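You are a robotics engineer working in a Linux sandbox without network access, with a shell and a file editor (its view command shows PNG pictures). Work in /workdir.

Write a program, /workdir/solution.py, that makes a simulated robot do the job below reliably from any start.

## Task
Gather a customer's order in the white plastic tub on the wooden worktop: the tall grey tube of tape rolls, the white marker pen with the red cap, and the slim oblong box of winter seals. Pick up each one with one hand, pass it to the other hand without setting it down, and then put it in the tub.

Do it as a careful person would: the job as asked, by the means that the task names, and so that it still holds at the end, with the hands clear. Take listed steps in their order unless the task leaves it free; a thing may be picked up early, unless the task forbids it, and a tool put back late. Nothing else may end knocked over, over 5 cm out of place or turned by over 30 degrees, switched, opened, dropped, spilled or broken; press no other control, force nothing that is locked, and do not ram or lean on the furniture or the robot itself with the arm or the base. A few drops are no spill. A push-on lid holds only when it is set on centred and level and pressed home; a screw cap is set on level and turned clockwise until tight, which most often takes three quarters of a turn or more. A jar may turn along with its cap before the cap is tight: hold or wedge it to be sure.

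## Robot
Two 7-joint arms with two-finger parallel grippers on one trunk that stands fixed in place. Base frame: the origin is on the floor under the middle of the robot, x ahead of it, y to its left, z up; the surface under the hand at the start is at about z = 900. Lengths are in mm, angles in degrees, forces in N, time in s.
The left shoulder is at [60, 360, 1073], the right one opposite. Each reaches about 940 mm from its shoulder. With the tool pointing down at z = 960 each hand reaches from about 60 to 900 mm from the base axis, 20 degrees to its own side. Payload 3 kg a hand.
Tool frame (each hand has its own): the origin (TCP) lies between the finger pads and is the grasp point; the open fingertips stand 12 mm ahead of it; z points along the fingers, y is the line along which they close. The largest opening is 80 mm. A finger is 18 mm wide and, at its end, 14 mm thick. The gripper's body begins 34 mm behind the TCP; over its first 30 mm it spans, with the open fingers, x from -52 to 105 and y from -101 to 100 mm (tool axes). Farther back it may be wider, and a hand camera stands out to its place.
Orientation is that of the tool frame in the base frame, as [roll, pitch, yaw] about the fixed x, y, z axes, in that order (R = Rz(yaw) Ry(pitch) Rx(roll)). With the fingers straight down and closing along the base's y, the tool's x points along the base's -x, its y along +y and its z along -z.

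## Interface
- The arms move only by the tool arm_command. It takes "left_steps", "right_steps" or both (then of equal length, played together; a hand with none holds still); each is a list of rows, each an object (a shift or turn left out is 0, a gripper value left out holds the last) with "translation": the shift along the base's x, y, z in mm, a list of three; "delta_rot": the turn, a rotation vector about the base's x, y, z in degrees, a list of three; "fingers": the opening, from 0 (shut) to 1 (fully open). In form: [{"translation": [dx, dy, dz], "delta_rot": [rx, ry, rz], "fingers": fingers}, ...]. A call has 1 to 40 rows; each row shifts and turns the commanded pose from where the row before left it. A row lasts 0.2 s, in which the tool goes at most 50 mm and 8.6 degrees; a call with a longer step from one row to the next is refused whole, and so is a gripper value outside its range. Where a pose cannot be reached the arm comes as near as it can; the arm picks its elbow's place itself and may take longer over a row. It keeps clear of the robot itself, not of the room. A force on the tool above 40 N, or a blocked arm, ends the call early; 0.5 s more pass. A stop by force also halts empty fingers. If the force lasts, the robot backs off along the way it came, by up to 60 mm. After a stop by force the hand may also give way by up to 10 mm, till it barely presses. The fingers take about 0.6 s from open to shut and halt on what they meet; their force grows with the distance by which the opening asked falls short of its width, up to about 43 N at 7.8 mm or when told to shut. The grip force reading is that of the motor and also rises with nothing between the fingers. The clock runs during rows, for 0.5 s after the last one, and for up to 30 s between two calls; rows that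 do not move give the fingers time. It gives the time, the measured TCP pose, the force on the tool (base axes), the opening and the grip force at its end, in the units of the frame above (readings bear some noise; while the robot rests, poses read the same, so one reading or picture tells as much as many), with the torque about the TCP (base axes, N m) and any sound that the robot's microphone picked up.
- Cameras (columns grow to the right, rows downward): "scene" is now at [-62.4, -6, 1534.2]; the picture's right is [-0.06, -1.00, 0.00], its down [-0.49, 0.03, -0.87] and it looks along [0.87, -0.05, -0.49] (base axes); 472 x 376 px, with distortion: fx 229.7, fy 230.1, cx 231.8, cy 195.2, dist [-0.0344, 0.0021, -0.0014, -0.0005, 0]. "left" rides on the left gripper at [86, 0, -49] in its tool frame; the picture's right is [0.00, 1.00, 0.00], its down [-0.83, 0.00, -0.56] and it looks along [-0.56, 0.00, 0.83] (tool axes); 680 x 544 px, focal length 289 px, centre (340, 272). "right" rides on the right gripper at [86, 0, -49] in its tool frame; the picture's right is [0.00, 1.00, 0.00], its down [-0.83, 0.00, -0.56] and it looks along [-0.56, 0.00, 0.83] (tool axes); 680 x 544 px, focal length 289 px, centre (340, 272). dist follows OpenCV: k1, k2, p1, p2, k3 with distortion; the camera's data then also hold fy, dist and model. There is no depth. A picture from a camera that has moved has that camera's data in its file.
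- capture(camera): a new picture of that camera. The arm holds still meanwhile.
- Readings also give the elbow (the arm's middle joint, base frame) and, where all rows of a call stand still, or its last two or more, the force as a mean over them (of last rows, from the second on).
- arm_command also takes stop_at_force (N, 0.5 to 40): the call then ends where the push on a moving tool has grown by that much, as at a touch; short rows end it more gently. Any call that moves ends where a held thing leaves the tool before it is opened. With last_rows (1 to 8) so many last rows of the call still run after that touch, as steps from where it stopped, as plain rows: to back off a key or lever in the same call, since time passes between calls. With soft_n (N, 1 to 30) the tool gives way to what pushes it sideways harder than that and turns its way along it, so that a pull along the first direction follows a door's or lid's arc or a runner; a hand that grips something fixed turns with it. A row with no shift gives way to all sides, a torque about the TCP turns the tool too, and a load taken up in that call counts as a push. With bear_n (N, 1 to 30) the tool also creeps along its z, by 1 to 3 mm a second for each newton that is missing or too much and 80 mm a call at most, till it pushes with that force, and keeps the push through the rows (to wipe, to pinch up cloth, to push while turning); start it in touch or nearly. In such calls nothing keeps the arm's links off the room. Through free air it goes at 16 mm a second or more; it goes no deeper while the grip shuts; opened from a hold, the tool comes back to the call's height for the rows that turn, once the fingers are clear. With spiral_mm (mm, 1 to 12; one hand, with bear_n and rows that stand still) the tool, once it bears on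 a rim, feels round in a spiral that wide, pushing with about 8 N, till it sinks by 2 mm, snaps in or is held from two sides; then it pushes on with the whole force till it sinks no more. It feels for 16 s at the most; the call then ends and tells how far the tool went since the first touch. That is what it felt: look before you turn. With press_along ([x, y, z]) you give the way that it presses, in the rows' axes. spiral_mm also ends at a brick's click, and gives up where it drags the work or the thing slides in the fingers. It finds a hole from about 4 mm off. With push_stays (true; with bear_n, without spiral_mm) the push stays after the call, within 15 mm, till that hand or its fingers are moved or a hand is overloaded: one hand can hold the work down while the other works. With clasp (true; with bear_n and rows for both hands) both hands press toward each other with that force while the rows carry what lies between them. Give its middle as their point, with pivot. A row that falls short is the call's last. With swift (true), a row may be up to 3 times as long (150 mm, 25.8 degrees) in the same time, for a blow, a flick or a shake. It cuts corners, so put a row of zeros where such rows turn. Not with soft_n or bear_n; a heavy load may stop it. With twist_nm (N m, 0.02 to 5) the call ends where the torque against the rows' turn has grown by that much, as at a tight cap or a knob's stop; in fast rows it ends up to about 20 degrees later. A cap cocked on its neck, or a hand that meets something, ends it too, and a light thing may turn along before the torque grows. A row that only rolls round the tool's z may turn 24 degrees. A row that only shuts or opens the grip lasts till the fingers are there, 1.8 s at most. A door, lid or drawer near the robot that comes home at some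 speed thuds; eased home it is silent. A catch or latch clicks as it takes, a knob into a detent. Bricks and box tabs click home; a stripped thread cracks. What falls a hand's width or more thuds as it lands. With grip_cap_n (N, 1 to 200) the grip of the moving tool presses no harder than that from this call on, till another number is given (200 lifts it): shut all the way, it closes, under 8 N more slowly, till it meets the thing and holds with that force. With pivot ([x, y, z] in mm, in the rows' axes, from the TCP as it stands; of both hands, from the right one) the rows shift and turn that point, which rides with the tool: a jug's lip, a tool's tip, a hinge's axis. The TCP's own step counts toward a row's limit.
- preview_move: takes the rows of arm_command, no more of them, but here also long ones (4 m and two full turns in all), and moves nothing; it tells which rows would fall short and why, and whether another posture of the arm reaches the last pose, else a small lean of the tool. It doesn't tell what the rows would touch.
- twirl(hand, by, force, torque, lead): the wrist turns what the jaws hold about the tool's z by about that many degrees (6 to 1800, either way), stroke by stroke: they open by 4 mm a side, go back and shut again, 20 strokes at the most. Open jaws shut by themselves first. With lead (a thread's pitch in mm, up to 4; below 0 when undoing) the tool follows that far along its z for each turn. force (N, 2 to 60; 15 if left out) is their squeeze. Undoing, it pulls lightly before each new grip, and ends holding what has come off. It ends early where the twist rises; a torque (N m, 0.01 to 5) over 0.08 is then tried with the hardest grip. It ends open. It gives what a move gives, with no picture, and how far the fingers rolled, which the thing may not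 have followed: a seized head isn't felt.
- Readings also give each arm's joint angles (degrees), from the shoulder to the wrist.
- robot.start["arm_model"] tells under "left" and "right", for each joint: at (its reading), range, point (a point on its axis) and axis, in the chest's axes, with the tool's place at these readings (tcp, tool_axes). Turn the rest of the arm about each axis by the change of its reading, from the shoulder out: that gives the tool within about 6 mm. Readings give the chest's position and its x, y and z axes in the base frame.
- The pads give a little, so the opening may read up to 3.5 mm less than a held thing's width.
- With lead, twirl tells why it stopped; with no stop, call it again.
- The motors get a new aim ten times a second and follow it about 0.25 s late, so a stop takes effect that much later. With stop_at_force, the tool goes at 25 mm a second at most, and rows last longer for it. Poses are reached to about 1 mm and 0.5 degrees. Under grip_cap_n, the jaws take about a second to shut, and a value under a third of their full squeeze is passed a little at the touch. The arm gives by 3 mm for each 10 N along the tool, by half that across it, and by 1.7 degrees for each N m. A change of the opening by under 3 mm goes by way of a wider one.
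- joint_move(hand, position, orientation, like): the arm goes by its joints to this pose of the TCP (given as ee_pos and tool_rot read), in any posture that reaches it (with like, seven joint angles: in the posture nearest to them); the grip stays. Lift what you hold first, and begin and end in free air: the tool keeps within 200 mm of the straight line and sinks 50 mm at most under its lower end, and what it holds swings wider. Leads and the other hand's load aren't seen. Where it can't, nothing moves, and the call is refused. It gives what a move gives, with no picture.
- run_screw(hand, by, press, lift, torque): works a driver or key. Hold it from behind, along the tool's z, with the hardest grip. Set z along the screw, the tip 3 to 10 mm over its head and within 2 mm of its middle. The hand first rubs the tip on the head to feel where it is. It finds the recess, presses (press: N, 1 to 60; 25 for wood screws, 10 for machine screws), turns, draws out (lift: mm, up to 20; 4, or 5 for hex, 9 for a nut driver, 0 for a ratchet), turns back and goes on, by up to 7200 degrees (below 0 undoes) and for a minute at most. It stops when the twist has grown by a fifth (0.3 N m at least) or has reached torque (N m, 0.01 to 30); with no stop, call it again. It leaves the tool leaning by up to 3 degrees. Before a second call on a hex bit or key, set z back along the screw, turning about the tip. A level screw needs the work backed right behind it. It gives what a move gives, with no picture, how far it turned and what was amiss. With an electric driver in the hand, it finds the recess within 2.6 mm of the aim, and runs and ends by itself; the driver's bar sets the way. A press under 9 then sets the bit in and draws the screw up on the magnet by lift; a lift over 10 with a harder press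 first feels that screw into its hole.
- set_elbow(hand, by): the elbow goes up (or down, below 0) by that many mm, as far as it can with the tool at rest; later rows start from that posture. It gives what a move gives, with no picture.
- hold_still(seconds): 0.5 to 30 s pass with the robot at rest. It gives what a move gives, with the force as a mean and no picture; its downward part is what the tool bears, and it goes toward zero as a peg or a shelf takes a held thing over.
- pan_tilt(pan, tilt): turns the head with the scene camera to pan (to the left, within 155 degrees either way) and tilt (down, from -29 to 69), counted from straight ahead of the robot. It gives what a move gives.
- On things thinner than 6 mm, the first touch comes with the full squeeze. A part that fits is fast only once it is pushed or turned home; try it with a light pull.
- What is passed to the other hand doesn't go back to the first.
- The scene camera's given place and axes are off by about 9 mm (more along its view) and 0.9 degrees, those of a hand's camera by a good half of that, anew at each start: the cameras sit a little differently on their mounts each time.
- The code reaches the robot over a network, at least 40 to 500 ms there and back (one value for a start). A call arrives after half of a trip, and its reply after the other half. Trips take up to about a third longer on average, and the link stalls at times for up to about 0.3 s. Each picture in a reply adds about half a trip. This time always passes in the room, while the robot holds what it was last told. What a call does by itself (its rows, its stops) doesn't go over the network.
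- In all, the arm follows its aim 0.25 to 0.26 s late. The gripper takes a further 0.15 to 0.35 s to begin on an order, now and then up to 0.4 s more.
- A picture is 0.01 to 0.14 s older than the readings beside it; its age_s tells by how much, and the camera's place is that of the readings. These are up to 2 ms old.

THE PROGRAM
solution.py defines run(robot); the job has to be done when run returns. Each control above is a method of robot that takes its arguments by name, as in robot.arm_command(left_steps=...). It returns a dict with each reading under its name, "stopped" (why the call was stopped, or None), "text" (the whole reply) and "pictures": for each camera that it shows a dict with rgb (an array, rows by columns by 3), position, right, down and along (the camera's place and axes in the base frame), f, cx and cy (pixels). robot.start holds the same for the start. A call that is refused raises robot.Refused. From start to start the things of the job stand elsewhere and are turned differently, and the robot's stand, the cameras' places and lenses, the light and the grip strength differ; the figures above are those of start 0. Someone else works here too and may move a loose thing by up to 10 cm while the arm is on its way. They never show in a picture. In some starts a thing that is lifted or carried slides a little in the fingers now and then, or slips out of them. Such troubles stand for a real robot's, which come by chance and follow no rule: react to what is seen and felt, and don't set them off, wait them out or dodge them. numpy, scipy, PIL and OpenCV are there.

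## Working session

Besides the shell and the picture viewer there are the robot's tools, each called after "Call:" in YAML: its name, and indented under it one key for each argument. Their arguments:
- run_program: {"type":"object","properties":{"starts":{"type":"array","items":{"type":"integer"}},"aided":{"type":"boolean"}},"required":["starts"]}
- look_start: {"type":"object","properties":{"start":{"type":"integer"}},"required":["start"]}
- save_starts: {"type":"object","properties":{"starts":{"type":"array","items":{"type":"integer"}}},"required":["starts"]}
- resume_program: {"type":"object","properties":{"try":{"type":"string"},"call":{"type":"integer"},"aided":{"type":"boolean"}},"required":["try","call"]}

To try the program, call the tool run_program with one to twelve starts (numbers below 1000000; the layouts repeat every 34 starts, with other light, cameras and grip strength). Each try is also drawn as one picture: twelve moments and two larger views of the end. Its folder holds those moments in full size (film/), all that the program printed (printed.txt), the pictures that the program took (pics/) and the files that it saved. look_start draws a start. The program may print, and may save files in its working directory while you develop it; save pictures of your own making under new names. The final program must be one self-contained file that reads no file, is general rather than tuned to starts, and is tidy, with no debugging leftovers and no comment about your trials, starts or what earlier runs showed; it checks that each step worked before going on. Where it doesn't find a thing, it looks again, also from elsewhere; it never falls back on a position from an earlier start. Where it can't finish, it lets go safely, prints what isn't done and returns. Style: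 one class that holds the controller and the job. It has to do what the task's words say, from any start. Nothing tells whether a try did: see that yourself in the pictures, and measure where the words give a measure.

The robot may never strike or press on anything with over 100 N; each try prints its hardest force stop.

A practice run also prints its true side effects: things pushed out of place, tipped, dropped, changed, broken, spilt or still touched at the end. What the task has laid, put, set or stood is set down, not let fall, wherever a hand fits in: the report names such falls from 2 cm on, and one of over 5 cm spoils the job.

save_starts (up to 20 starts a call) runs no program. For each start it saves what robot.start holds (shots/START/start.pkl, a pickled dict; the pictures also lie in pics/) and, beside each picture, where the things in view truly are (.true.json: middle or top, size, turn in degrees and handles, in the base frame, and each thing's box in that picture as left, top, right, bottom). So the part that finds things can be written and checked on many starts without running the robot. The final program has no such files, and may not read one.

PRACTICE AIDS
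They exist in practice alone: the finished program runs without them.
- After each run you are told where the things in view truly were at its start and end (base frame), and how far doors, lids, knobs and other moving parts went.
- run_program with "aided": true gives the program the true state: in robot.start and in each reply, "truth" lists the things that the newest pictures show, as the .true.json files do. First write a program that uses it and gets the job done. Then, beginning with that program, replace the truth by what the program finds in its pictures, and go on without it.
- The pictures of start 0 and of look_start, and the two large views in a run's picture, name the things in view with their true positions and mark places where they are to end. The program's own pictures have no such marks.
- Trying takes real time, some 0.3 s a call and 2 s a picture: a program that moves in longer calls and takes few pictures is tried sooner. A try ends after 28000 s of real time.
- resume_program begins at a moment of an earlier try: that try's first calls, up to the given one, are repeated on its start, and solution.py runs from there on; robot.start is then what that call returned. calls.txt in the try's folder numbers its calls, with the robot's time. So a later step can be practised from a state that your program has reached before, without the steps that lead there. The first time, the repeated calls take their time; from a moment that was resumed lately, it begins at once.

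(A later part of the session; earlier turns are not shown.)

```bash
cd /workdir && wc -l src/*.py && cat src/1_head.py src/2_vision.py
```

```text
  289 src/1_head.py
  155 src/2_vision.py
  280 src/3_see.py
  378 src/4_plan.py
  137 src/5_move.py
  230 src/6_job.py
 1469 total
"""Packs a tape tube, a marker pen and a seal box into a tub, passing each from hand to hand.

Lengths are in mm and angles in degrees. A pose is a 4 x 4 matrix, and most helpers take whole
stacks of poses. The long axis of every thing is the z axis of its pose.
"""
from collections import namedtuple
from copy import copy
from itertools import cycle, islice, product
from types import SimpleNamespace

import cv2
import numpy as np
from scipy.optimize import least_squares
from scipy.spatial.transform import Rotation

# A prism along z whose cross-section is a rectangle with rounded corners.
Solid = namedtuple("Solid", "half corner")

ORDER = ("tube", "pen", "box")
SHAPES = {
    "tube": Solid((26.0, 26.0, 89.0), 26.0),
    "pen": Solid((8.4, 8.4, 67.5), 8.4),
    "box": Solid((30.0, 9.0, 62.5), 0.0),
    "tub": Solid((106.0, 106.0, 2.0), 45.0),  # the rim alone
}
# The ways in which each can rest: (turn about x, turn about y, height of its middle).
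RESTS = {
    "tube": ((0, 0, 89.0), (0, 90, 26.0)),
    "pen": ((0, 90, 8.6),),
    "box": ((0, 90, 30.0), (90, 0, 9.0), (0, 0, 62.5)),
    "tub": ((0, 0, 108.0),),
}
PEN_CAP = 21.0  # how far from the pen's middle its red cap begins

RECOGNISED = 0.36  # the least quality of a fit that counts as the thing itself
IN_TUB = 0.2  # the same against the tub's pale inside
INFEASIBLE = 25.0  # a plan that costs more is not carried out

TOP = 900.0  # height of the worktop
FLOOR = TOP + 4.0  # of the tub
RIM = TOP + 110.0
UP = np.array([0.0, 0.0, 1.0])
DIAGONALS = np.array([[1, 1, 0], [1, -1, 0], [-1, 1, 0], [-1, -1, 0]]) / np.sqrt(2)  # of the tub
PEN_FOOT, PEN_LEAN = 74.0, 14.0  # how far towards a corner the pen is set down, and how it leans

OTHER = {"left": "right", "right": "left"}
SIDE = {"left": 1.0, "right": -1.0}
SHOULDER = {"left": np.array([60.0, 360.0, 1073.0]), "right": np.array([60.0, -360.0, 1073.0])}
UPPER_ARM, FOREARM, WRIST_OFFSET, WRIST_TO_TCP = 326.6, 392.8, 88.0, 207.0
FULL_GAP = 80.0
RELEASE = 24.0  # by how much the jaws open to let go
HOVER = 70.0  # how far from a grip a hand stops to look
CAMERA_AT, CAMERA_ALONG = np.array([86.0, 0.0, -49.0]), np.array([-0.56, 0.0, 0.83])  # in the tool frame
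# Where the left hand goes to look over the worktop (x, y, z, heading); the right one mirrors it.
VIEWPOINTS = ((570, 190, 1340, 0), (620, 470, 1290, -35), (490, 170, 1260, 0), (660, 170, 1240, 35))
# Palm, rear block, camera and its stalk, as (middle, half size) in the tool frame.
HAND_BODY = (((0, 0, -46), (26, 101, 12)), ((0, 0, -84), (32, 103, 28)),
             ((-41, 0, -55), (11, 15, 20)), ((88, 0, -51), (17, 14, 17)),
             ((52, 0, -68), (22, 6, 12)))
# Points on the top, bottom and inner edge of a fully open finger pad, as its camera sees them.
PAD_EDGES = np.array([[9.0, 45.0, 9.3], [-9.0, 45.0, -5.2], [-8.0, 40.0, 9.8]])


# ---------------------------------------------------------------- geometry

def unit(v):
    return v / np.maximum(np.linalg.norm(v, axis=-1, keepdims=True), 1e-9)


def dot(a, b):
    return np.sum(a * b, axis=-1, keepdims=True)


def ramp(value, start, full):
    """0 up to `start`, 1 at `full`, and rising as a square."""
    return np.maximum((value - start) / (full - start), 0.0) ** 2


def shift(x=0.0, y=0.0, z=0.0):
    offset = np.stack(np.broadcast_arrays(x, y, z), axis=-1)
    pose = np.tile(np.eye(4), offset.shape[:-1] + (1, 1))
    pose[..., :3, 3] = offset
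    return pose


def turn(axis, angle):
    angle = np.radians(angle)
    i, j = {"x": (1, 2), "y": (2, 0), "z": (0, 1)}[axis]
    pose = np.tile(np.eye(4), np.shape(angle) + (1, 1))
    pose[..., i, i] = pose[..., j, j] = np.cos(angle)
    pose[..., j, i] = np.sin(angle)
    pose[..., i, j] = -np.sin(angle)
    return pose


def spin(rotvec):
    """The turn by a rotation vector in degrees."""
    pose = np.tile(np.eye(4), np.shape(rotvec)[:-1] + (1, 1))
    pose[..., :3, :3] = Rotation.from_rotvec(rotvec, degrees=True).as_matrix()
    return pose


def swing(a, b):
    """Rotation vector of the least turn that takes direction a to direction b."""
    axis = np.cross(a, b)
    angle = np.arctan2(np.linalg.norm(axis, axis=-1, keepdims=True), dot(a, b))
    return unit(axis) * np.degrees(angle)


def tight(room, wanted, least):
    """Cost of a clearance: none from `wanted` on, prohibitive under `least`."""
    return 3 * ramp(room, wanted, least) + 10 * ramp(room, least, least - 3)


def moved(pose, offset):
    pose = np.array(np.broadcast_arrays(pose, np.zeros(np.shape(offset)[:-1] + (4, 4)))[0])
    pose[..., :3, 3] += offset
    return pose


def turned(pose, rotation):
    """The pose turned about its own origin by a rotation given in the outer frame."""
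    result = rotation @ pose
    result[..., :3, 3] = pose[..., :3, 3]
    return result


def inverse(pose):
    return np.linalg.inv(pose)


def transform(pose, points):
    return points @ np.swapaxes(pose[..., :3, :3], -1, -2) + pose[..., None, :3, 3]


def rotvec_between(a, b):
    return Rotation.from_matrix(b[..., :3, :3] @ np.swapaxes(a[..., :3, :3], -1, -2)).as_rotvec(True)


def close(a, b, length, angle):
    """Whether two poses differ by less than a length and an angle."""
    return np.linalg.norm((a - b)[:3, 3]) < length and np.linalg.norm(rotvec_between(a, b)) < angle


def resting(rest, x, y, yaw):
    about_x, about_y, height = rest
    return shift(x, y, TOP + height) @ turn("z", yaw) @ turn("x", about_x) @ turn("y", about_y)


def outline(solid):
    """Corners of the polygon that stands for the solid's cross-section, anticlockwise."""
    (half_x, half_y, _), radius = solid
    corners = []
    for quarter, (sx, sy) in enumerate(((1, 1), (-1, 1), (-1, -1), (1, -1))):
        for angle in np.radians(90 * quarter + np.arange(11.25, 90, 22.5)) if radius else (0.0,):
            corners.append([sx * (half_x - radius) + 1.01 * radius * np.cos(angle),
                            sy * (half_y - radius) + 1.01 * radius * np.sin(angle)])
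    return np.array(corners)


def corners_of(solid):
    ring, half_z = outline(solid), solid.half[2]
    return np.vstack([np.c_[ring, np.full(len(ring), z)] for z in (-half_z, half_z)])


def lowered(poses, solid, height):
    """The poses shifted up or down so that the solid's lowest point is at a height."""
    lowest = transform(poses, corners_of(solid))[..., 2].min(axis=-1, keepdims=True)
    return moved(poses, (height - lowest) * UP)


def surface(solid, spacing):
    """Points spread over the solid's surface."""
    axes = [np.linspace(-h, h, int(np.ceil(2 * h / spacing)) + 1) for h in solid.half]
    points = np.stack(np.meshgrid(*axes), axis=-1).reshape(-1, 3)
    points = points[np.any(np.abs(points) >= np.array(solid.half) - 1e-6, axis=1)]
    if solid.corner:
        points[:, :2] = unit(points[:, :2]) * np.abs(points[:, :2]).max(axis=1, keepdims=True)
    return points


def extruded(across, along):
    """Signed distance to a prism, from those to its cross-section and to its ends."""
    outside = np.sqrt(np.maximum(across, 0) ** 2 + np.maximum(along, 0) ** 2)
    return outside + np.minimum(np.maximum(across, along), 0)


def distance(solid, points):
    """Signed distance to the solid from points in its own frame."""
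    (half_x, half_y, half_z), radius = solid
    x, y, z = (np.abs(points[..., k]) for k in range(3))
    return extruded(extruded(x - (half_x - radius), y - (half_y - radius)) - radius, z - half_z)


def beyond_wall(tub, points):
    """How far points lie outside the inner face of the tub's tapering wall, or of its extension."""
    local = transform(inverse(tub), points)
    depth = np.clip(RIM - points[..., 2], 0.0, RIM - TOP)
    x, y = (np.abs(local[..., k]) - 61.0 + 0.075 * depth for k in range(2))
    return extruded(x, y) - 35.0 + 0.05 * depth


def tub_distance(tub, points):
    return extruded(np.abs(beyond_wall(tub, points) - 5.0) - 5.0, points[..., 2] - RIM)


def settled(name, pose, tub):
    """Where a thing ends that is let go in the tub: the pen in a corner, the others upright."""
    solid, axis = SHAPES[name], -UP
    foot = pose @ shift(z=solid.half[2])
    if name == "pen":
        corners = transform(tub, 111 * DIAGONALS)
        axis = unit(foot[:3, 3] - corners[np.argmin(corners @ pose[:3, 2])])
    return lowered(turned(foot, spin(swing(pose[:3, 2], axis))) @ shift(z=-solid.half[2]), solid, FLOOR)


def hand_parts(gap):
    """The boxes that make up a hand, as (middle, solid) in the tool frame; fingers come first."""
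    parts = [part for side in (-1, 1) for part in (
        ((0, side * (gap / 2 + 7), 3), (9, 7, 9)), ((0, side * (gap / 2 + 17), -20), (10, 10, 14)))]
    return [(np.array(middle, float), Solid(half, 0.0)) for middle, half in parts + list(HAND_BODY)]


def hand_points(gap):
    parts = hand_parts(gap)
    spacings = (18, 28, 18, 28, 16, 50, 30, 18, 24)
    return np.vstack([middle + surface(solid, s) for (middle, solid), s in zip(parts, spacings)])


def hand_distance(parts, points):
    return np.min([distance(solid, points - middle) for middle, solid in parts], axis=0)


def posture(hand, tools):
    """The elbow-up posture of an arm for tool poses.

    Gives its strain (0 at ease, over 10 at a limit), the wrist's roll, and balls round its links.
    """
    mirror = np.array([1.0, -SIDE[hand], 1.0])
    x, z = tools[..., :3, 0] * mirror, tools[..., :3, 2] * mirror
    hub = (tools[..., :3, 3] - SHOULDER[hand]) * mirror - WRIST_TO_TCP * z
    fore = unit(unit(hub) * [1.0, 1.0, 0.0] - 0.1 * UP)
    for _ in range(5):
        out = unit(fore - dot(fore, z) * z)
        wrist = hub - WRIST_OFFSET * out
        span = np.linalg.norm(wrist, axis=-1, keepdims=True)
        line = wrist / span
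        lift = unit(UP - dot(UP, line) * line)
        length = np.clip(span, 150.0, UPPER_ARM + FOREARM - 3.0)
        bend = np.arccos((FOREARM ** 2 + length ** 2 - UPPER_ARM ** 2) / (2 * FOREARM * length))
        dip = bend + np.radians(12.1)
        fore = np.cos(dip) * line - np.sin(dip) * lift
    under = -np.sin(dip) * line - np.cos(dip) * lift
    twist = np.degrees(np.arctan2(dot(z, np.cross(fore, under)), dot(z, under)))[..., 0]
    flex = np.degrees(np.arccos(np.clip(dot(z, fore), -1, 1)))[..., 0]
    roll = np.degrees(np.arctan2(dot(x, np.cross(out, z)), -dot(x, out)))[..., 0]
    roll = (roll + 225.0) % 360.0 - 225.0
    span = span[..., 0]
    strain = (ramp(span, 660, 710) + 10 * ramp(span, 710, 718) + ramp(span, 380, 330)
              + ramp(np.abs(twist), 90, 110) + 2 * ramp(flex, 40, 15) + 10 * ramp(flex, 15, 8)
              + ramp(flex, 125, 140))
    elbow = wrist - FOREARM * (np.cos(bend) * line - np.sin(bend) * lift)
    bulge = unit(np.cross(out, z))
    balls = [elbow, 0.65 * elbow + 0.35 * wrist, 0.3 * elbow + 0.7 * wrist + 30 * bulge, wrist,
             wrist + 75 * bulge, hub - 35 * z, hub + 20 * z, hub + 70 * z]
    return SimpleNamespace(
        strain=strain, roll=roll, roll_strain=ramp(np.abs(roll + 45), 135, 144),
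        balls=np.stack(balls, axis=-2) * mirror + SHOULDER[hand],
        radii=np.array([85.0, 70, 70, 62, 58, 55, 55, 68]))


def promising(cost, guesses, count):
    return guesses[np.argsort(cost(guesses))[:count]]


def minimise(cost, guesses, rng, rounds=4, count=200):
    """Cross-entropy search from a cloud of guesses; gives the best parameters and their cost."""
    costs = cost(guesses)
    for _ in range(rounds):
        best = np.argsort(costs)[:max(count // 12, 8)]
        guesses, costs = guesses[best], costs[best]
        pairs = rng.integers(len(best), size=(3, count))
        trials = (guesses[pairs[0] // 2] + rng.uniform(0.1, 0.8, (count, 1))
                  * (guesses[pairs[1]] - guesses[pairs[2]])
                  + rng.normal(size=(count, guesses.shape[1])) * 0.25 * guesses.std(axis=0))
        guesses, costs = np.vstack([guesses, trials]), np.r_[costs, cost(trials)]
    return guesses[np.argmin(costs)], costs.min()


# ---------------------------------------------------------------- pictures

def pad_edges(rgb):
    """Top row, bottom row and innermost column of each dark finger pad, or None if unclear."""
    grey = cv2.GaussianBlur(rgb.astype(np.float32).mean(axis=2), (0, 0), 0.7)

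    def step(profile, low, high):
        slope = np.gradient(profile)
        k = low + slope[low:high].argmax()
        curve = min(slope[k - 1] - 2 * slope[k] + slope[k + 1], -1e-6)
        return k + np.clip(0.5 * (slope[k - 1] - slope[k + 1]) / curve, -1, 1)

    edges = []
    for flipped in (False, True):
        image = grey[:, ::-1] if flipped else grey
        mean = cv2.blur(image, (35, 55))[350:470, 140:260]
        row, column = np.add(np.unravel_index(mean.argmin(), mean.shape), (350, 140))
        window = image[row - 55:row + 55, column - 25:column + 45]
        dark = window < mean.min() + 0.35 * (np.percentile(window, 85) - mean.min())
        dark = cv2.morphologyEx(dark.astype(np.uint8), cv2.MORPH_OPEN, np.ones((5, 5), np.uint8))
        count, _, stats, _ = cv2.connectedComponentsWithStats(dark)
        if count < 2:
            return None
        left, _, width, _, _ = stats[1 + stats[1:, 4].argmax()]
        inner = column - 26 + left + width
        level = np.sqrt(image)
        top = step(-level[:, inner - 24:inner - 11].mean(axis=1), row - 55, row - 20)
        bottom = step(level[:, inner - 34:inner - 18].mean(axis=1), int(top) + 65, int(top) + 92)
        inner = step(level[int(top) + 19:int(top) + 30].mean(axis=0), inner - 5, inner + 6)
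        edges += [top, bottom, grey.shape[1] - 1 - inner if flipped else inner]
    return np.array(edges)


def camera_pose(picture):
    pose = shift(*picture["position"])
    pose[:3, :3] = np.c_[picture["right"], picture["down"], picture["along"]]
    return pose


def project(view, points):
    """Pixel columns, rows and depths of points."""
    local = (points - view.pose[:3, 3]) @ view.pose[:3, :3]
    depth = np.maximum(local[..., 2], 5.0)
    return (view.f * local[..., 0] / depth + view.cx - 0.5,
            view.f * local[..., 1] / depth + view.cy - 0.5, depth)


def sample(image, u, v):
    """Interpolated pixel values; 0 outside the picture."""
    count = u.size
    maps = [np.resize(np.clip(a, -9, 9999).astype(np.float32), (count // 512 + 1, 512)) for a in (u, v)]
    values = cv2.remap(image, *maps, cv2.INTER_LINEAR)
    return values.reshape((-1,) + image.shape[2:])[:count].reshape(u.shape + image.shape[2:])


def paint(mask, view, points, value, margin):
    """Paints the convex hull of points into a mask."""
    u, v, depth = project(view, points)
    if np.sum(depth > 5) >= 3:
        hull = cv2.convexHull(np.clip(np.c_[u, v], -4000, 4000)[depth > 5].astype(np.int32))
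        cv2.fillConvexPoly(mask, hull, value)
        cv2.polylines(mask, [hull], True, value, 2 * margin + 1)


def colour_layers(rgb):
    """Log brightness, yellowness and redness, the last two freed of the brightness."""
    red, green, blue = cv2.split(np.log(cv2.GaussianBlur(rgb.astype(np.float32), (0, 0), 0.6) + 6))
    light = (red + green + blue) / 3 - 5
    return cv2.merge([light, (red + green) / 2 - blue + 0.08 * light, red - green])


def smoothed(view, width):
    if width not in view.smoothed:
        view.smoothed[width] = cv2.GaussianBlur(view.layers, (0, 0), 0.6 * width)
    return view.smoothed[width]


def edge_samples(solid):
    """Short pieces of a solid's edges, each with the two faces that meet there."""
    ring, half_z = outline(solid), solid.half[2]
    sides = np.roll(ring, -1, axis=0) - ring
    normals = np.vstack([np.c_[unit(sides[:, ::-1] * [1, -1]), np.zeros(len(ring))], -UP, UP])
    offsets = np.r_[dot(normals[:-2, :2], ring)[:, 0], half_z, half_z]
    middles, pieces, faces = [], [], []
    for k, (corner, side) in enumerate(zip(ring, sides)):
        for start, edge, pair in (([*corner, -half_z], [0, 0, 2 * half_z], (k, (k - 1) % len(ring))),
                                  ([*corner, -half_z], [*side, 0], (k, len(ring))),
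                                  ([*corner, half_z], [*side, 0], (k, len(ring) + 1))):
            count = int(np.ceil(np.linalg.norm(edge) / 9))
            for fraction in (np.arange(count) + 0.5) / count:
                middles.append(np.add(start, np.multiply(edge, fraction)))
                pieces.append(np.divide(edge, count))
                faces.append(pair)
    return SimpleNamespace(normals=normals, offsets=offsets, middles=np.array(middles),
                           pieces=np.array(pieces), faces=np.array(faces).T)


EDGES = {name: edge_samples(solid) for name, solid in SHAPES.items()}


def outline_match(name, poses, view, visible, blur):
    """How well the silhouette of a thing at each pose lies on an outline in a view.

    Gives the match (up to 1 against bare wood, up to 0.5 against anything else) summed over the
    visible part of the silhouette, and the share that this part has.
    """
    edges = EDGES[name]
    local = inverse(view.pose) @ poses
    eye = -np.einsum("nji,nj->ni", local[:, :3, :3], local[:, :3, 3])
    facing = eye @ edges.normals.T > edges.offsets
    pose, piece = np.nonzero(facing[:, edges.faces[0]] != facing[:, edges.faces[1]])
    rotation, origin = local[pose, :3, :3], local[pose, :3, 3]
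    point = np.einsum("nij,nj->ni", rotation, edges.middles[piece]) + origin
    along = np.einsum("nij,nj->ni", rotation, edges.pieces[piece])
    depth = np.maximum(point[:, 2:], 15.0)
    pixel = view.f * point[:, :2] / depth + (view.cx - 0.5, view.cy - 0.5)
    normal = np.cross(point, along)
    length = np.linalg.norm(normal[:, :2], axis=1) / np.linalg.norm(point, axis=1)
    normal = unit(normal[:, :2] * -np.sign(dot(normal, origin)))
    scale = view.f / max(np.median(np.linalg.norm(local[:, :3, 3], axis=1)), 60.0)
    width = int(2 ** np.clip(np.round(np.log2(blur * scale)), 0, 3))
    layers = smoothed(view, width)
    inside, outside, beyond = (sample(layers, *(pixel + k * width * normal).T) for k in (-1, 1, 2.5))
    jump = inside - outside
    wood = np.clip((0.2 - beyond[:, 3]) / 0.1, 0, 1)
    any_edge = np.tanh(np.linalg.norm(jump[:, :3] * (0.7, 1.5, 1.5), axis=1) / 0.25)
    busy = np.tanh(np.linalg.norm((outside - beyond)[:, :3] * (0.7, 1.5, 1.5), axis=1) / 0.25)
    match = wood * np.tanh(jump[:, 3] / 0.15) + (1 - wood) * 0.6 * (any_edge - 0.5 * busy)
    weight = length * sample(visible, *pixel.T) * (depth[:, 0] > 15)
    total = np.bincount(pose, length, len(poses)) + 1e-6
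    return (np.bincount(pose, weight * match, len(poses)) / total,
            np.bincount(pose, weight, len(poses)) / total)


def marking_match(name, poses, view, visible, share):
    """A bonus for what lies within the outline: the pen's red ends, the tub's pale inside."""
    if name == "pen":
        along = np.r_[PEN_CAP + np.array([-60, -26, -12, -6, -3, -1, 1, 3, 6, 12, 26, 40]), -56, -64]
        pattern = np.where((along > PEN_CAP) | (along < -60), 1.0, -1.2) / 7
        axis, direction = transform(poses, np.outer(np.r_[along, -along], UP)), poses[:, None, :3, 2]
        side = unit(np.cross(direction, view.pose[:3, 3] - axis))
        front = axis + 7 * np.cross(side, direction)
        u, v, _ = project(view, np.stack([front + 4 * side, front - 4 * side]))
        red = np.clip(sample(view.layers, u, v)[..., 2] / 0.3 - 0.7, 0, 1) * sample(visible, u, v)
        either_way = red.mean(axis=0).reshape(len(poses), 2, -1) @ pattern
        return 0.4 * (either_way.max(axis=1) - 0.7 * share)
    if name == "tub":
        ring = np.c_[outline(SHAPES[name]), np.zeros(16)]
        u, v, _ = project(view, transform(poses, np.vstack([0.85 * ring, 0.6 * ring])))
        pale = np.clip(sample(smoothed(view, 2), u, v)[..., 3] / 0.1, 0, 1)
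        weight = sample(visible, u, v)
        return 0.5 * np.mean(weight * (pale - 0.6) * (weight > 0.6), axis=1)
    return 0.0
```

```bash
cd /workdir && cat src/3_see.py
```

```text
class OrderPacker:
    """Controls the two arms and does the job. A step that goes wrong raises RuntimeError."""

    def __init__(self, robot):
        self.robot = robot
        self.rng = np.random.default_rng(0)
        self.measured, self.gap, self.joints, self.elbow, self.force = {}, {}, {}, {}, {}
        self.read(robot.start)
        self.tool = dict(self.measured)  # as commanded
        self.mount = {}  # each camera's offset from its given place
        self.wood = {}  # the worktop's colour in each camera
        self.worktop = None  # its least and greatest x and y
        self.places = {}  # poses of the tub and of the things that are at rest
        self.packed = set()  # what lies in the tub
        self.unconfirmed = set()  # what was let go in the tub but has not been seen there
        self.tub_was = None  # where the tub was last seen
        self.held = None  # name, hand and pose in that hand of what is carried
        self.givers = {}  # for each thing that has been passed, the hand that gave it
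        self.blocked = []  # spots over the tub where the way down was not free

    def read(self, reply):
        for hand in OTHER:
            pose = shift(*reply[f"{hand}_ee_pos"])
            pose[:3, :3] = Rotation.from_euler("xyz", reply[f"{hand}_tool_rot"], True).as_matrix()
            self.measured[hand] = pose
            self.gap[hand] = reply[f"{hand}_finger_gap"]
            self.joints[hand] = reply[f"{hand}_joint angles"]
            self.elbow[hand] = np.array(reply[f"{hand}_elbow"])
            self.force[hand] = np.array(reply[f"{hand}_ft_force"])

    def carries(self, hand):
        return self.held is not None and self.held.hand == hand

    # ------------------------------------------------------------ seeing

    def calibrate(self, hand, picture):
        """Finds how a camera sits on its mount from where it sees the open finger pads."""
        edges = pad_edges(picture["rgb"])
        if edges is None:
            return
        pads = transform(self.measured[hand], np.vstack([PAD_EDGES * (1, -1, 1), PAD_EDGES]))
        view = SimpleNamespace(f=picture["f"], cx=picture["cx"], cy=picture["cy"])

        def misfit(p):
            view.pose = camera_pose(picture) @ shift(*p[:3]) @ spin(p[3:])
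            u, v, _ = project(view, pads)
            seen = np.array([v[0], v[1], u[2], v[3], v[4], u[5]])
            return np.r_[(seen - edges) / 0.7, p[:3] / 4.0, p[3:] / 0.3]

        fit = least_squares(misfit, np.zeros(6))
        if np.abs(fit.fun[:6]).max() < 3:
            self.mount[hand] = shift(*fit.x[:3]) @ spin(fit.x[3:])

    def view_of(self, hand, picture):
        """Prepares a picture: colours relative to the wood's, and the parts the robot covers."""
        if hand not in self.mount and self.gap[hand] > FULL_GAP - 1:
            self.calibrate(hand, picture)
        view = SimpleNamespace(pose=camera_pose(picture) @ self.mount.get(hand, np.eye(4)), f=picture["f"],
                               cx=picture["cx"], cy=picture["cy"], smoothed={}, robot=[])
        layers = colour_layers(picture["rgb"])
        view.free = np.ones(layers.shape[:2], np.float32)
        for middle, solid in hand_parts(self.gap[hand])[:5]:
            paint(view.free, view, transform(self.measured[hand], middle + surface(solid, 12)), 0, 3)
        view.free[:4] = view.free[-4:] = view.free[:, :4] = view.free[:, -4:] = 0
        other = OTHER[hand]
        for middle, solid in hand_parts(self.gap[other]):
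            view.robot.append(transform(self.measured[other], middle + corners_of(solid)))
        arm = posture(other, self.measured[other])
        ball = unit(surface(Solid((1, 1, 1), 0), 1))
        view.robot += [middle + radius * ball for middle, radius in zip(arm.balls, arm.radii)]

        low, high = self.worktop or ((550, -400), (950, 400))
        grid = np.mgrid[low[0]:high[0]:6.0, low[1]:high[1]:6.0, TOP:TOP + 1].reshape(3, -1).T
        u, v, _ = project(view, grid)
        colours = sample(layers, u, v)[sample(view.free, u, v) > 0.5, 1:]
        if hand not in self.wood:
            self.wood[hand] = np.median(colours, axis=0)
        colours = colours[np.abs(colours - self.wood[hand]).max(axis=1) < 0.15]
        wood = np.median(colours, axis=0) if len(colours) > 200 else self.wood[hand]
        layers[..., 1:] -= wood
        foreign = np.clip(np.maximum(-layers[..., 1], layers[..., 2] - 0.1), -0.03, 0.45)
        view.layers = np.dstack([layers, foreign])
        return view

    def look(self, hand):
        return self.view_of(hand, self.robot.capture(camera=hand)["pictures"][hand])

    def visible(self, view, name, near=None):
        """Mask of where nothing known hides a thing that lies near a point, or anywhere."""
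        eye = view.pose[:3, 3]
        covers = list(view.robot)
        covers += [transform(pose, corners_of(SHAPES[other])) for other, pose in self.places.items()
                   if other not in (name, "tub")]
        if self.held and self.held.name != name:
            covers.append(transform(self.carried(), corners_of(SHAPES[self.held.name])))
        if near is not None:
            covers = [points for points in covers
                      if np.linalg.norm(points.mean(axis=0) - eye) < np.linalg.norm(near - eye)]
        if name != "tub" and "tub" in self.places:
            tub, ring = self.places["tub"], outline(SHAPES["tub"])
            rings = [transform(tub, np.c_[ring * size, np.full(len(ring), z)])
                     for size, z in ((1.0, 2), (0.9, 2), (0.83, -108))]
            if near is None or (near[2] < RIM and beyond_wall(tub, near[None])[0] > 0
                                and np.linalg.norm(tub[:2, 3] - eye[:2]) < np.linalg.norm((near - eye)[:2])):
                covers.append(np.vstack(rings))
            elif near[2] < RIM:
                for k in range(len(ring)):
                    wall = np.vstack([points[[k - 1, k]] for points in rings])
                    outward = np.cross(wall[1] - wall[0], wall[0] - wall[4])
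                    if outward @ (eye - wall[0]) > 0 > outward @ (near - wall[0]):
                        covers.append(wall)
        mask = np.full_like(view.free, 0.5)
        for grown, value in ((8, 0.0), (-8, 1.0)):  # the worktop's own edge is no evidence
            low, high = self.worktop[0] - grown, self.worktop[1] + grown
            paint(mask, view, np.mgrid[low[0]:high[0]:30j, low[1]:high[1]:60j, TOP:TOP + 1].reshape(3, -1).T, value, 0)
        if name != "tub" and "tub" in self.places and near is not None \
                and beyond_wall(self.places["tub"], near[None])[0] < 0:
            mask[:] = 1.0
        for points in covers:
            paint(mask, view, points, 0, 2)
        return mask * view.free

    def match(self, name, poses, views, masks, blur):
        """The match of poses with all views, and the mean share of the silhouette that is seen."""
        score = seen = 0.0
        for view, mask in zip(views, masks):
            outline_score, share = outline_match(name, poses, view, mask, blur)
            score, seen = score + outline_score + marking_match(name, poses, view, mask, share), seen + share
        return score / len(views), seen / len(views)

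    def fit(self, name, views, poses_of, spread, masks=None, count=300, stiffness=0.0):
        """Fits a thing's pose to views; `poses_of` turns parameters near zero into poses."""
        spread = np.array(spread, float)
        if masks is None:
            near = poses_of(np.zeros((1, len(spread))))[0, :3, 3]
            masks = [self.visible(view, name, near) for view in views]
        best = np.zeros(len(spread))
        for blur, width in ((5.0, 1.0), (2.5, 0.35), (1.0, 0.12)):
            def cost(p):
                score, seen = self.match(name, poses_of(p), views, masks, blur)
                return -score - 0.25 * (1 - seen) + stiffness * np.sum((p / spread) ** 2, axis=1)

            guesses = best + self.rng.normal(size=(count, len(spread))) * spread * width
            guesses[0] = best
            best, _ = minimise(cost, guesses, self.rng, rounds=len(spread), count=100)
            count = 120
        pose = poses_of(best[None])
        score, seen = (value[0] for value in self.match(name, pose, views, masks, 1.5))
        return SimpleNamespace(pose=pose[0], quality=score / (seen + 0.03), seen=seen,
                               merit=score + 0.25 * (1 - seen))

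    def fit_resting(self, name, pose, views, spread=6.0, masks=None):
        """Fits a thing's place and turn on the worktop, from near a pose."""
        turns = not (name == "tube" and abs(pose[2, 2]) > 0.9)

        def poses_of(p):
            return moved(turned(pose, turn("z", p[:, 2] * turns)), p * (1, 1, 0))

        return self.fit(name, views, poses_of, (spread, spread, spread), masks)

    def search(self, name, views, around=None):
        """Looks for a thing all over the worktop in each way that it can rest, or around a pose."""
        masks = [self.visible(view, name) for view in views]
        (low, high), solid, rests = self.worktop, SHAPES[name], RESTS[name]
        step, from_wall = (10.0, 100.0) if name == "tub" else (5.0, 20.0)
        spots = np.mgrid[low[0]:high[0] - from_wall:step, low[1]:high[1]:step].reshape(2, -1).T
        if around is not None:
            spots = spots[np.linalg.norm(spots - around[:2, 3], axis=1) < 120]
            rests = [rest for rest in rests if abs(TOP + rest[2] - around[2, 3]) < 1]
        cross = 0.5 * solid.half[1] * np.array([[1, 0, 0], [-1, 0, 0], [0, 1, 0], [0, -1, 0]])
        core = surface(Solid(np.multiply(solid.half, 0.6), 0), 1e3)

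        def filled(points):
            hits = seen = 0.0
            for view, mask in zip(views, masks):
                u, v, _ = project(view, points)
                weight = sample(mask, u, v)
                hits, seen = hits + weight * (sample(smoothed(view, 1), u, v)[..., 3] > 0.12), seen + weight
            return hits.sum(axis=-1) / (seen.sum(axis=-1) + 0.3)

        fits = []
        for rest in rests:
            x, y = spots[filled(np.c_[spots, np.full(len(spots), TOP + rest[2])][:, None] + cross) > 0.6].T
            if len(x) == 0:
                continue
            yaws = [0.0] if name == "tube" and rest[1] == 0 else np.arange(0, 90 if name == "tub" else 180, 11.25)
            poses = resting(rest, x[:, None], y[:, None], yaws).reshape(-1, 4, 4)
            poses = poses[np.argsort(-filled(transform(poses, core)))[:4000]]
            score, _ = self.match(name, poses, views, masks, 5.0)
            for _ in range(2):
                pose = poses[score.argmax()]
                fits.append(self.fit_resting(name, pose, views, 4.0, masks))
                score[np.linalg.norm(poses[:, :3, 3] - pose[:3, 3], axis=1) < 40] = -1
        return max((fit for fit in fits if fit.quality > RECOGNISED and fit.seen > 0.25),
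                   key=lambda fit: fit.merit, default=None)

    def measure_worktop(self, views):
        """Finds the rectangle of wood from views that show its near and far edge."""
        xs, ys = np.arange(300.0, 1300.0, 4.0), np.arange(-900.0, 900.0, 4.0)
        grid = np.stack(np.meshgrid(xs, ys, [TOP], indexing="ij"), axis=-1)[:, :, 0]
        wood = seen = 0.0
        for view in views:
            u, v, _ = project(view, grid)
            weight = sample(view.free, u, v)
            wood, seen = wood + weight * (sample(smoothed(view, 2), u, v)[..., 3] < 0.12), seen + weight
        rows = np.nonzero(wood.sum(axis=1) > 0.4 * seen.sum(axis=1) + 1)[0]
        rows = max(np.split(rows, np.nonzero(np.diff(rows) > 15)[0] + 1), key=len)
        columns = np.nonzero(wood[rows].sum(axis=0) > 0.5 * seen[rows].sum(axis=0) + 10)[0]
        if min(len(rows), len(columns)) > 100:
            self.worktop = [np.array([xs[rows[end]], ys[columns[end]]]) for end in (0, -1)]

    def search_tub(self, name, views, expected=None):
        """Looks for a thing that stands, leans or lies in the tub, first where it is expected."""
        tub, solid = self.places["tub"], SHAPES[name]
        masks = [self.visible(view, name, np.r_[tub[:2, 3], FLOOR + 20]) for view in views]

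        def fit_near(pose):
            def poses_of(p):
                poses = moved(turned(pose, spin(p[:, 2:])), np.c_[p[:, :2], np.zeros(len(p))])
                return lowered(poses, solid, FLOOR)

            return self.fit(name, views, poses_of, (5, 5, 4, 4, 4), masks, stiffness=0.001)

        fits = [] if expected is None else [fit_near(expected)]
        if not fits or fits[0].quality < IN_TUB:
            x, y, heading, lean, roll = self.rng.uniform((-80, -80, -180, -10, 0), (80, 80, 180, 115, 180), (60000, 5)).T
            lean = lean.clip(0, 90)
            poses = lowered(shift(tub[0, 3] + x, tub[1, 3] + y) @ turn("z", heading) @ turn("y", lean)
                            @ turn("z", 90 * np.round(roll / 90)), solid, FLOOR)
            points = transform(poses, surface(solid, 65.0))
            room = np.where(points[..., 2] < RIM, -beyond_wall(tub, points), 99.0).min(axis=1)
            poses = poses[(room > -4) & ((room < 8) | (lean % 90 == 0))][:8000]
            score, _ = self.match(name, poses, views, masks, 4.0)
            fits += [fit_near(pose) for pose in poses[np.argsort(-score)[:4]]]
        return max((fit for fit in fits if fit.quality > IN_TUB and fit.seen > 0.25),
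                   key=lambda fit: fit.quality * min(fit.seen, 0.6), default=None)

    def note_place(self, name, pose):
        """Notes where a thing rests. What is in the tub has gone along if the tub was moved."""
        if name == "tub":
            if self.tub_was is not None:
                pose = pose @ turn("z", 90 * np.round(rotvec_between(pose, self.tub_was)[2] / 90))
                if not close(self.tub_was, pose, 15.0, 8.0):
                    for each in self.packed:
                        self.places[each] = pose @ inverse(self.tub_was) @ self.places[each]
            self.tub_was = pose
        self.places[name] = pose

    def recheck(self, views):
        """Measures anew what rests on the worktop in good view, and forgets what is gone."""
        for name, pose in list(self.places.items()):
            steep = [view for view in views if unit(view.pose[:3, 3] - pose[:3, 3])[2] > 0.42]
            if name in self.packed or not steep:
                continue
            masks = [self.visible(view, name, pose[:3, 3]) for view in steep]
            if self.match(name, pose[None], steep, masks, 1.5)[1][0] * len(steep) < 0.45:
                continue
            here, elsewhere = self.fit_resting(name, pose, steep, 5.0, masks), self.search(name, steep, pose)
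            fit = elsewhere if elsewhere and elsewhere.merit > here.merit + 0.06 else here
            if fit.quality > RECOGNISED:
                self.note_place(name, fit.pose)
            else:
                del self.places[name]

    def measure_hold(self, views):
        """Measures how the carried thing sits in the jaws, where it can have slid and turned."""
        held = self.held

        def poses_of(p):
            x, y, z, roll, pitch, yaw = p.T
            return (self.measured[held.hand] @ shift(x, y, z) @ turn("y", pitch) @ turn("x", roll)
                    @ turn("z", yaw) @ held.pose)

        fit = self.fit(held.name, views, poses_of, (4, 1, 4, 0.7, 4, 0.7), stiffness=0.006)
        slid = self.fit(held.name, views, poses_of, (18, 1, 18, 0.7, 20, 0.7), count=3000, stiffness=0.006)
        if slid.merit > fit.merit + (0.025 if len(views) > 1 else 0.1):
            fit = slid
        if fit.quality > 0.25:
            held.pose = inverse(self.measured[held.hand]) @ fit.pose
        return fit.quality > 0.25
```

```bash
cd /workdir && cat src/6_job.py
```

```text
    # ------------------------------------------------------------ the job

    def find_worktop(self):
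        self.measure_worktop([self.view_of(hand, self.robot.start["pictures"][hand]) for hand in OTHER])
        for _ in range(2):
            if self.worktop is None:
                self.wood = {}
                for hand in OTHER:
                    self.follow(hand, [moved(self.tool[hand], (30, 0, 50))])
                self.measure_worktop([self.look(hand) for hand in OTHER])
        if self.worktop is None:
            raise RuntimeError("the worktop is not seen")

    def survey(self, wanted):
        """Looks over the worktop from one place after another until the wanted things are found."""
        for spot in VIEWPOINTS:
            self.spread_hands(*spot)
            views = [self.look(hand) for hand in OTHER]
            self.recheck(views)
            for name in ("tub",) + ORDER:
                if name in self.places and name not in self.packed or self.held and self.held.name == name:
                    continue
                fit = self.search(name, views)
                if fit:
                    self.packed.discard(name)
                    self.note_place(name, fit.pose)
            if all(name in self.places for name in wanted):
                return
        if "tub" not in self.places:
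            raise RuntimeError("the tub is not seen")
        self.look_into_tub([name for name in wanted if name not in self.places])

    def look_into_tub(self, names):
        """Looks for things in the tub from close above it."""
        hand, views = "left" if self.places["tub"][1, 3] > 0 else "right", []
        self.park(OTHER[hand])
        for side in (-1, 1):
            self.travel(hand, self.plan_view(hand, side), FULL_GAP)
            views.append(self.look(hand))
        for name in names:
            self.confirm(name, views)

    def confirm(self, name, views):
        """Counts a thing as packed if the views show it in the tub."""
        fit = self.search_tub(name, views, self.places.get(name))
        if fit:
            self.places[name] = fit.pose
            self.packed.add(name)
            self.unconfirmed.discard(name)

    def pick(self, name):
        grasp, put = self.plan_packing(name)
        if max(grasp.cost, put.cost) > INFEASIBLE:
            raise RuntimeError(f"the {name} cannot be taken and put in the tub from where it is")
        hand = grasp.hand
        self.park(OTHER[hand])
        for _ in range(3):
            self.travel(hand, grasp.tool @ shift(z=-HOVER), grasp.gap)
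            before = dict(self.places)
            self.recheck([self.look(hand)])
            if self.places.keys() != before.keys():
                raise RuntimeError("something has been moved")
            if all(close(before[each], self.places[each], 8.0 if each == name else 20.0, 10.0) for each in before):
                break
            grasp = self.plan_grasp(name, hand)
            if grasp.cost > INFEASIBLE:
                raise RuntimeError(f"the {name} has been moved out of reach")
        else:
            raise RuntimeError(f"the {name} does not stay where it is")
        tool = self.places[name] @ inverse(before[name]) @ grasp.tool
        self.follow(hand, [tool @ shift(z=-55.0)], 20.0)
        self.feel(hand, [tool])
        if not close(self.measured[hand], tool, 5.0, 3.0):
            self.follow(hand, [tool @ shift(z=-HOVER)], 20.0)
            raise RuntimeError(f"the way to the {name} is not free")
        self.trim(hand, tool)
        self.set_gap(hand, 0.0)
        if abs(self.gap[hand] - grasp.width) > 7:
            self.set_gap(hand, grasp.gap)
            self.follow(hand, [tool @ shift(z=-HOVER)], 20.0)
            raise RuntimeError(f"the {name} is not in the jaws")
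        del self.places[name]
        self.held = SimpleNamespace(name=name, hand=hand, pose=grasp.hold, passed=False, put=put)
        self.follow(hand, [moved(self.tool[hand], 35 * unit(2 * UP - tool[:3, 2]))], 12.0)
        self.measure_hold([self.look(hand)])
        if distance(SHAPES[name], (inverse(self.held.pose) @ shift(z=4.0))[:3, 3]) > 0:
            self.set_down()
            raise RuntimeError(f"the {name} has slid to the fingertips")

    def hand_over(self):
        held = self.held
        giver, taker = held.hand, OTHER[held.hand]
        width = 2 * SHAPES[held.name].half[1]
        gap = min(width + 34, FULL_GAP)
        meeting = self.plan_pass(held.put.hold, gap)
        if meeting.cost > INFEASIBLE:
            raise RuntimeError(f"the hands have no room to pass the {held.name}")
        self.travel(giver, meeting.giver)
        self.travel(taker, meeting.taker @ shift(z=-HOVER), gap)
        try:
            for _ in range(4):
                if not self.measure_hold([self.look(hand) for hand in OTHER]):
                    raise RuntimeError(f"the {held.name} is not made out in the jaws")
                goal = self.carried() @ meeting.grip
                if close(self.measured[taker], goal, 4.0, 5.0):
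                    break
                if self.apart(taker, goal, gap, self.measured[giver], self.gap[giver] + RELEASE)[0] < 4 \
                        or not close(meeting.taker, goal, 30.0, 15.0):
                    raise RuntimeError(f"the {held.name} has shifted in the jaws")
                behind = (inverse(goal) @ self.tool[taker])[2, 3]
                if behind < -45:
                    self.follow(taker, [goal @ shift(z=-45.0)], 15.0)
                if not self.feel(taker, [goal]):
                    raise RuntimeError(f"the way to the {held.name} is not free")
            self.set_gap(taker, 0.0)
            if abs(self.gap[taker] - width) > 7:
                self.set_gap(taker, gap)
                raise RuntimeError(f"the {taker} hand has missed the {held.name}")
        except RuntimeError:
            self.follow(taker, [self.tool[taker] @ shift(z=-40.0)], 15.0)
            raise
        held.pose = inverse(self.measured[taker]) @ self.carried()
        held.hand, held.passed = taker, True
        self.givers[held.name] = giver
        self.set_gap(giver, self.gap[giver] + RELEASE)
        self.follow(giver, [self.tool[giver] @ shift(z=-HOVER)], 18.0)

    def put(self):
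        held = self.held
        name, hand = held.name, held.hand
        self.park(OTHER[hand])
        for attempt in range(4):
            if "tub" not in self.places:
                self.survey(["tub"])
                self.park(OTHER[hand])
            plan = held.put = self.plan_put(name, hand, held.pose, held.put)
            if plan.cost > INFEASIBLE:
                raise RuntimeError(f"the {name} does not go into the tub as it is held")
            if attempt and close(self.tool[hand], plan.way[0], 25.0, 12.0):
                break
            self.travel(hand, plan.way[0])
            self.watch_tub(OTHER[hand], plan.way)
            views = [self.look(each) for each in OTHER]
            self.measure_hold(views)
            self.recheck(views)
        else:
            raise RuntimeError(f"the {name} does not come to rest over the tub")
        self.travel(hand, plan.way[0])
        final = plan.way[-1]
        self.feel(hand, list(plan.way[1:-1]) + [moved(final, 10 * UP)])
        if self.measured[hand][2, 3] - final[2, 3] > 25:
            self.blocked.append(final[:2, 3])
            self.follow(hand, [pose for pose in plan.way[::-1] if pose[2, 3] > self.measured[hand][2, 3] - 5], 12.0)
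            raise RuntimeError(f"the way into the tub is not free for the {name}")
        self.touch_down(hand, final)
        self.places[name], self.blocked = settled(name, self.carried(), self.places["tub"]), []
        self.packed.add(name)
        self.unconfirmed.add(name)
        self.let_go(hand)
        self.confirm(name, [self.look(each) for each in OTHER])

    def set_aside(self):
        """Sets the carried thing down on a free part of the worktop, or else where it is."""
        hand = self.held.hand
        try:
            self.park(OTHER[hand])
            self.travel(hand, moved(self.plan_aside(), 50 * UP))
        finally:
            if self.held:
                self.set_down()

    def pack(self, name):
        """Takes one thing through its steps, and tries again or starts over where one goes wrong."""
        stuck = 0
        for attempt in range(8):
            try:
                if self.held and (stuck > 2 or self.held.name != name):
                    self.set_aside()
                if not self.held:
                    if attempt or len(self.places) <= len(ORDER):
                        self.survey(["tub", name])
                    if name not in self.places or name in self.packed:
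                        return
                    self.pick(name)
                if not self.held.passed:
                    self.hand_over()
                self.put()
                return
            except (RuntimeError, self.robot.Refused) as trouble:
                print(f"Setback with the {name}: {trouble}.")
                stuck = stuck + 1 if self.held else 0

    def check_result(self):
        """Empties the hands, looks that nothing is left outside the tub, and leaves them high above it."""
        if self.held:
            self.set_aside()
        if self.packed & self.unconfirmed and "tub" in self.places:
            self.look_into_tub(self.packed & self.unconfirmed)
        self.survey(["tub"])

    def report(self):
        faults = []
        for name in ORDER:
            if name not in self.packed:
                faults.append(f"the {name} is not in the tub")
            elif name not in self.givers:
                faults.append(f"the {name} got into the tub without being passed")
            elif name in self.unconfirmed:
                faults.append(f"the {name} was set down in the tub but is not made out there")
        print("Not done: " + "; ".join(faults) + "." if faults else "All three things were passed and are in the tub.")

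    def do_job(self):
        for _ in range(3):
            try:
                if self.worktop is None:
                    self.find_worktop()
                for name in ORDER:
                    if name not in self.packed:
                        self.pack(name)
                self.check_result()
                if len(self.packed) == len(ORDER):
                    break
            except (RuntimeError, self.robot.Refused) as trouble:
                print(f"Setback: {trouble}.")
        self.report()


def run(robot):
    OrderPacker(robot).do_job()
```

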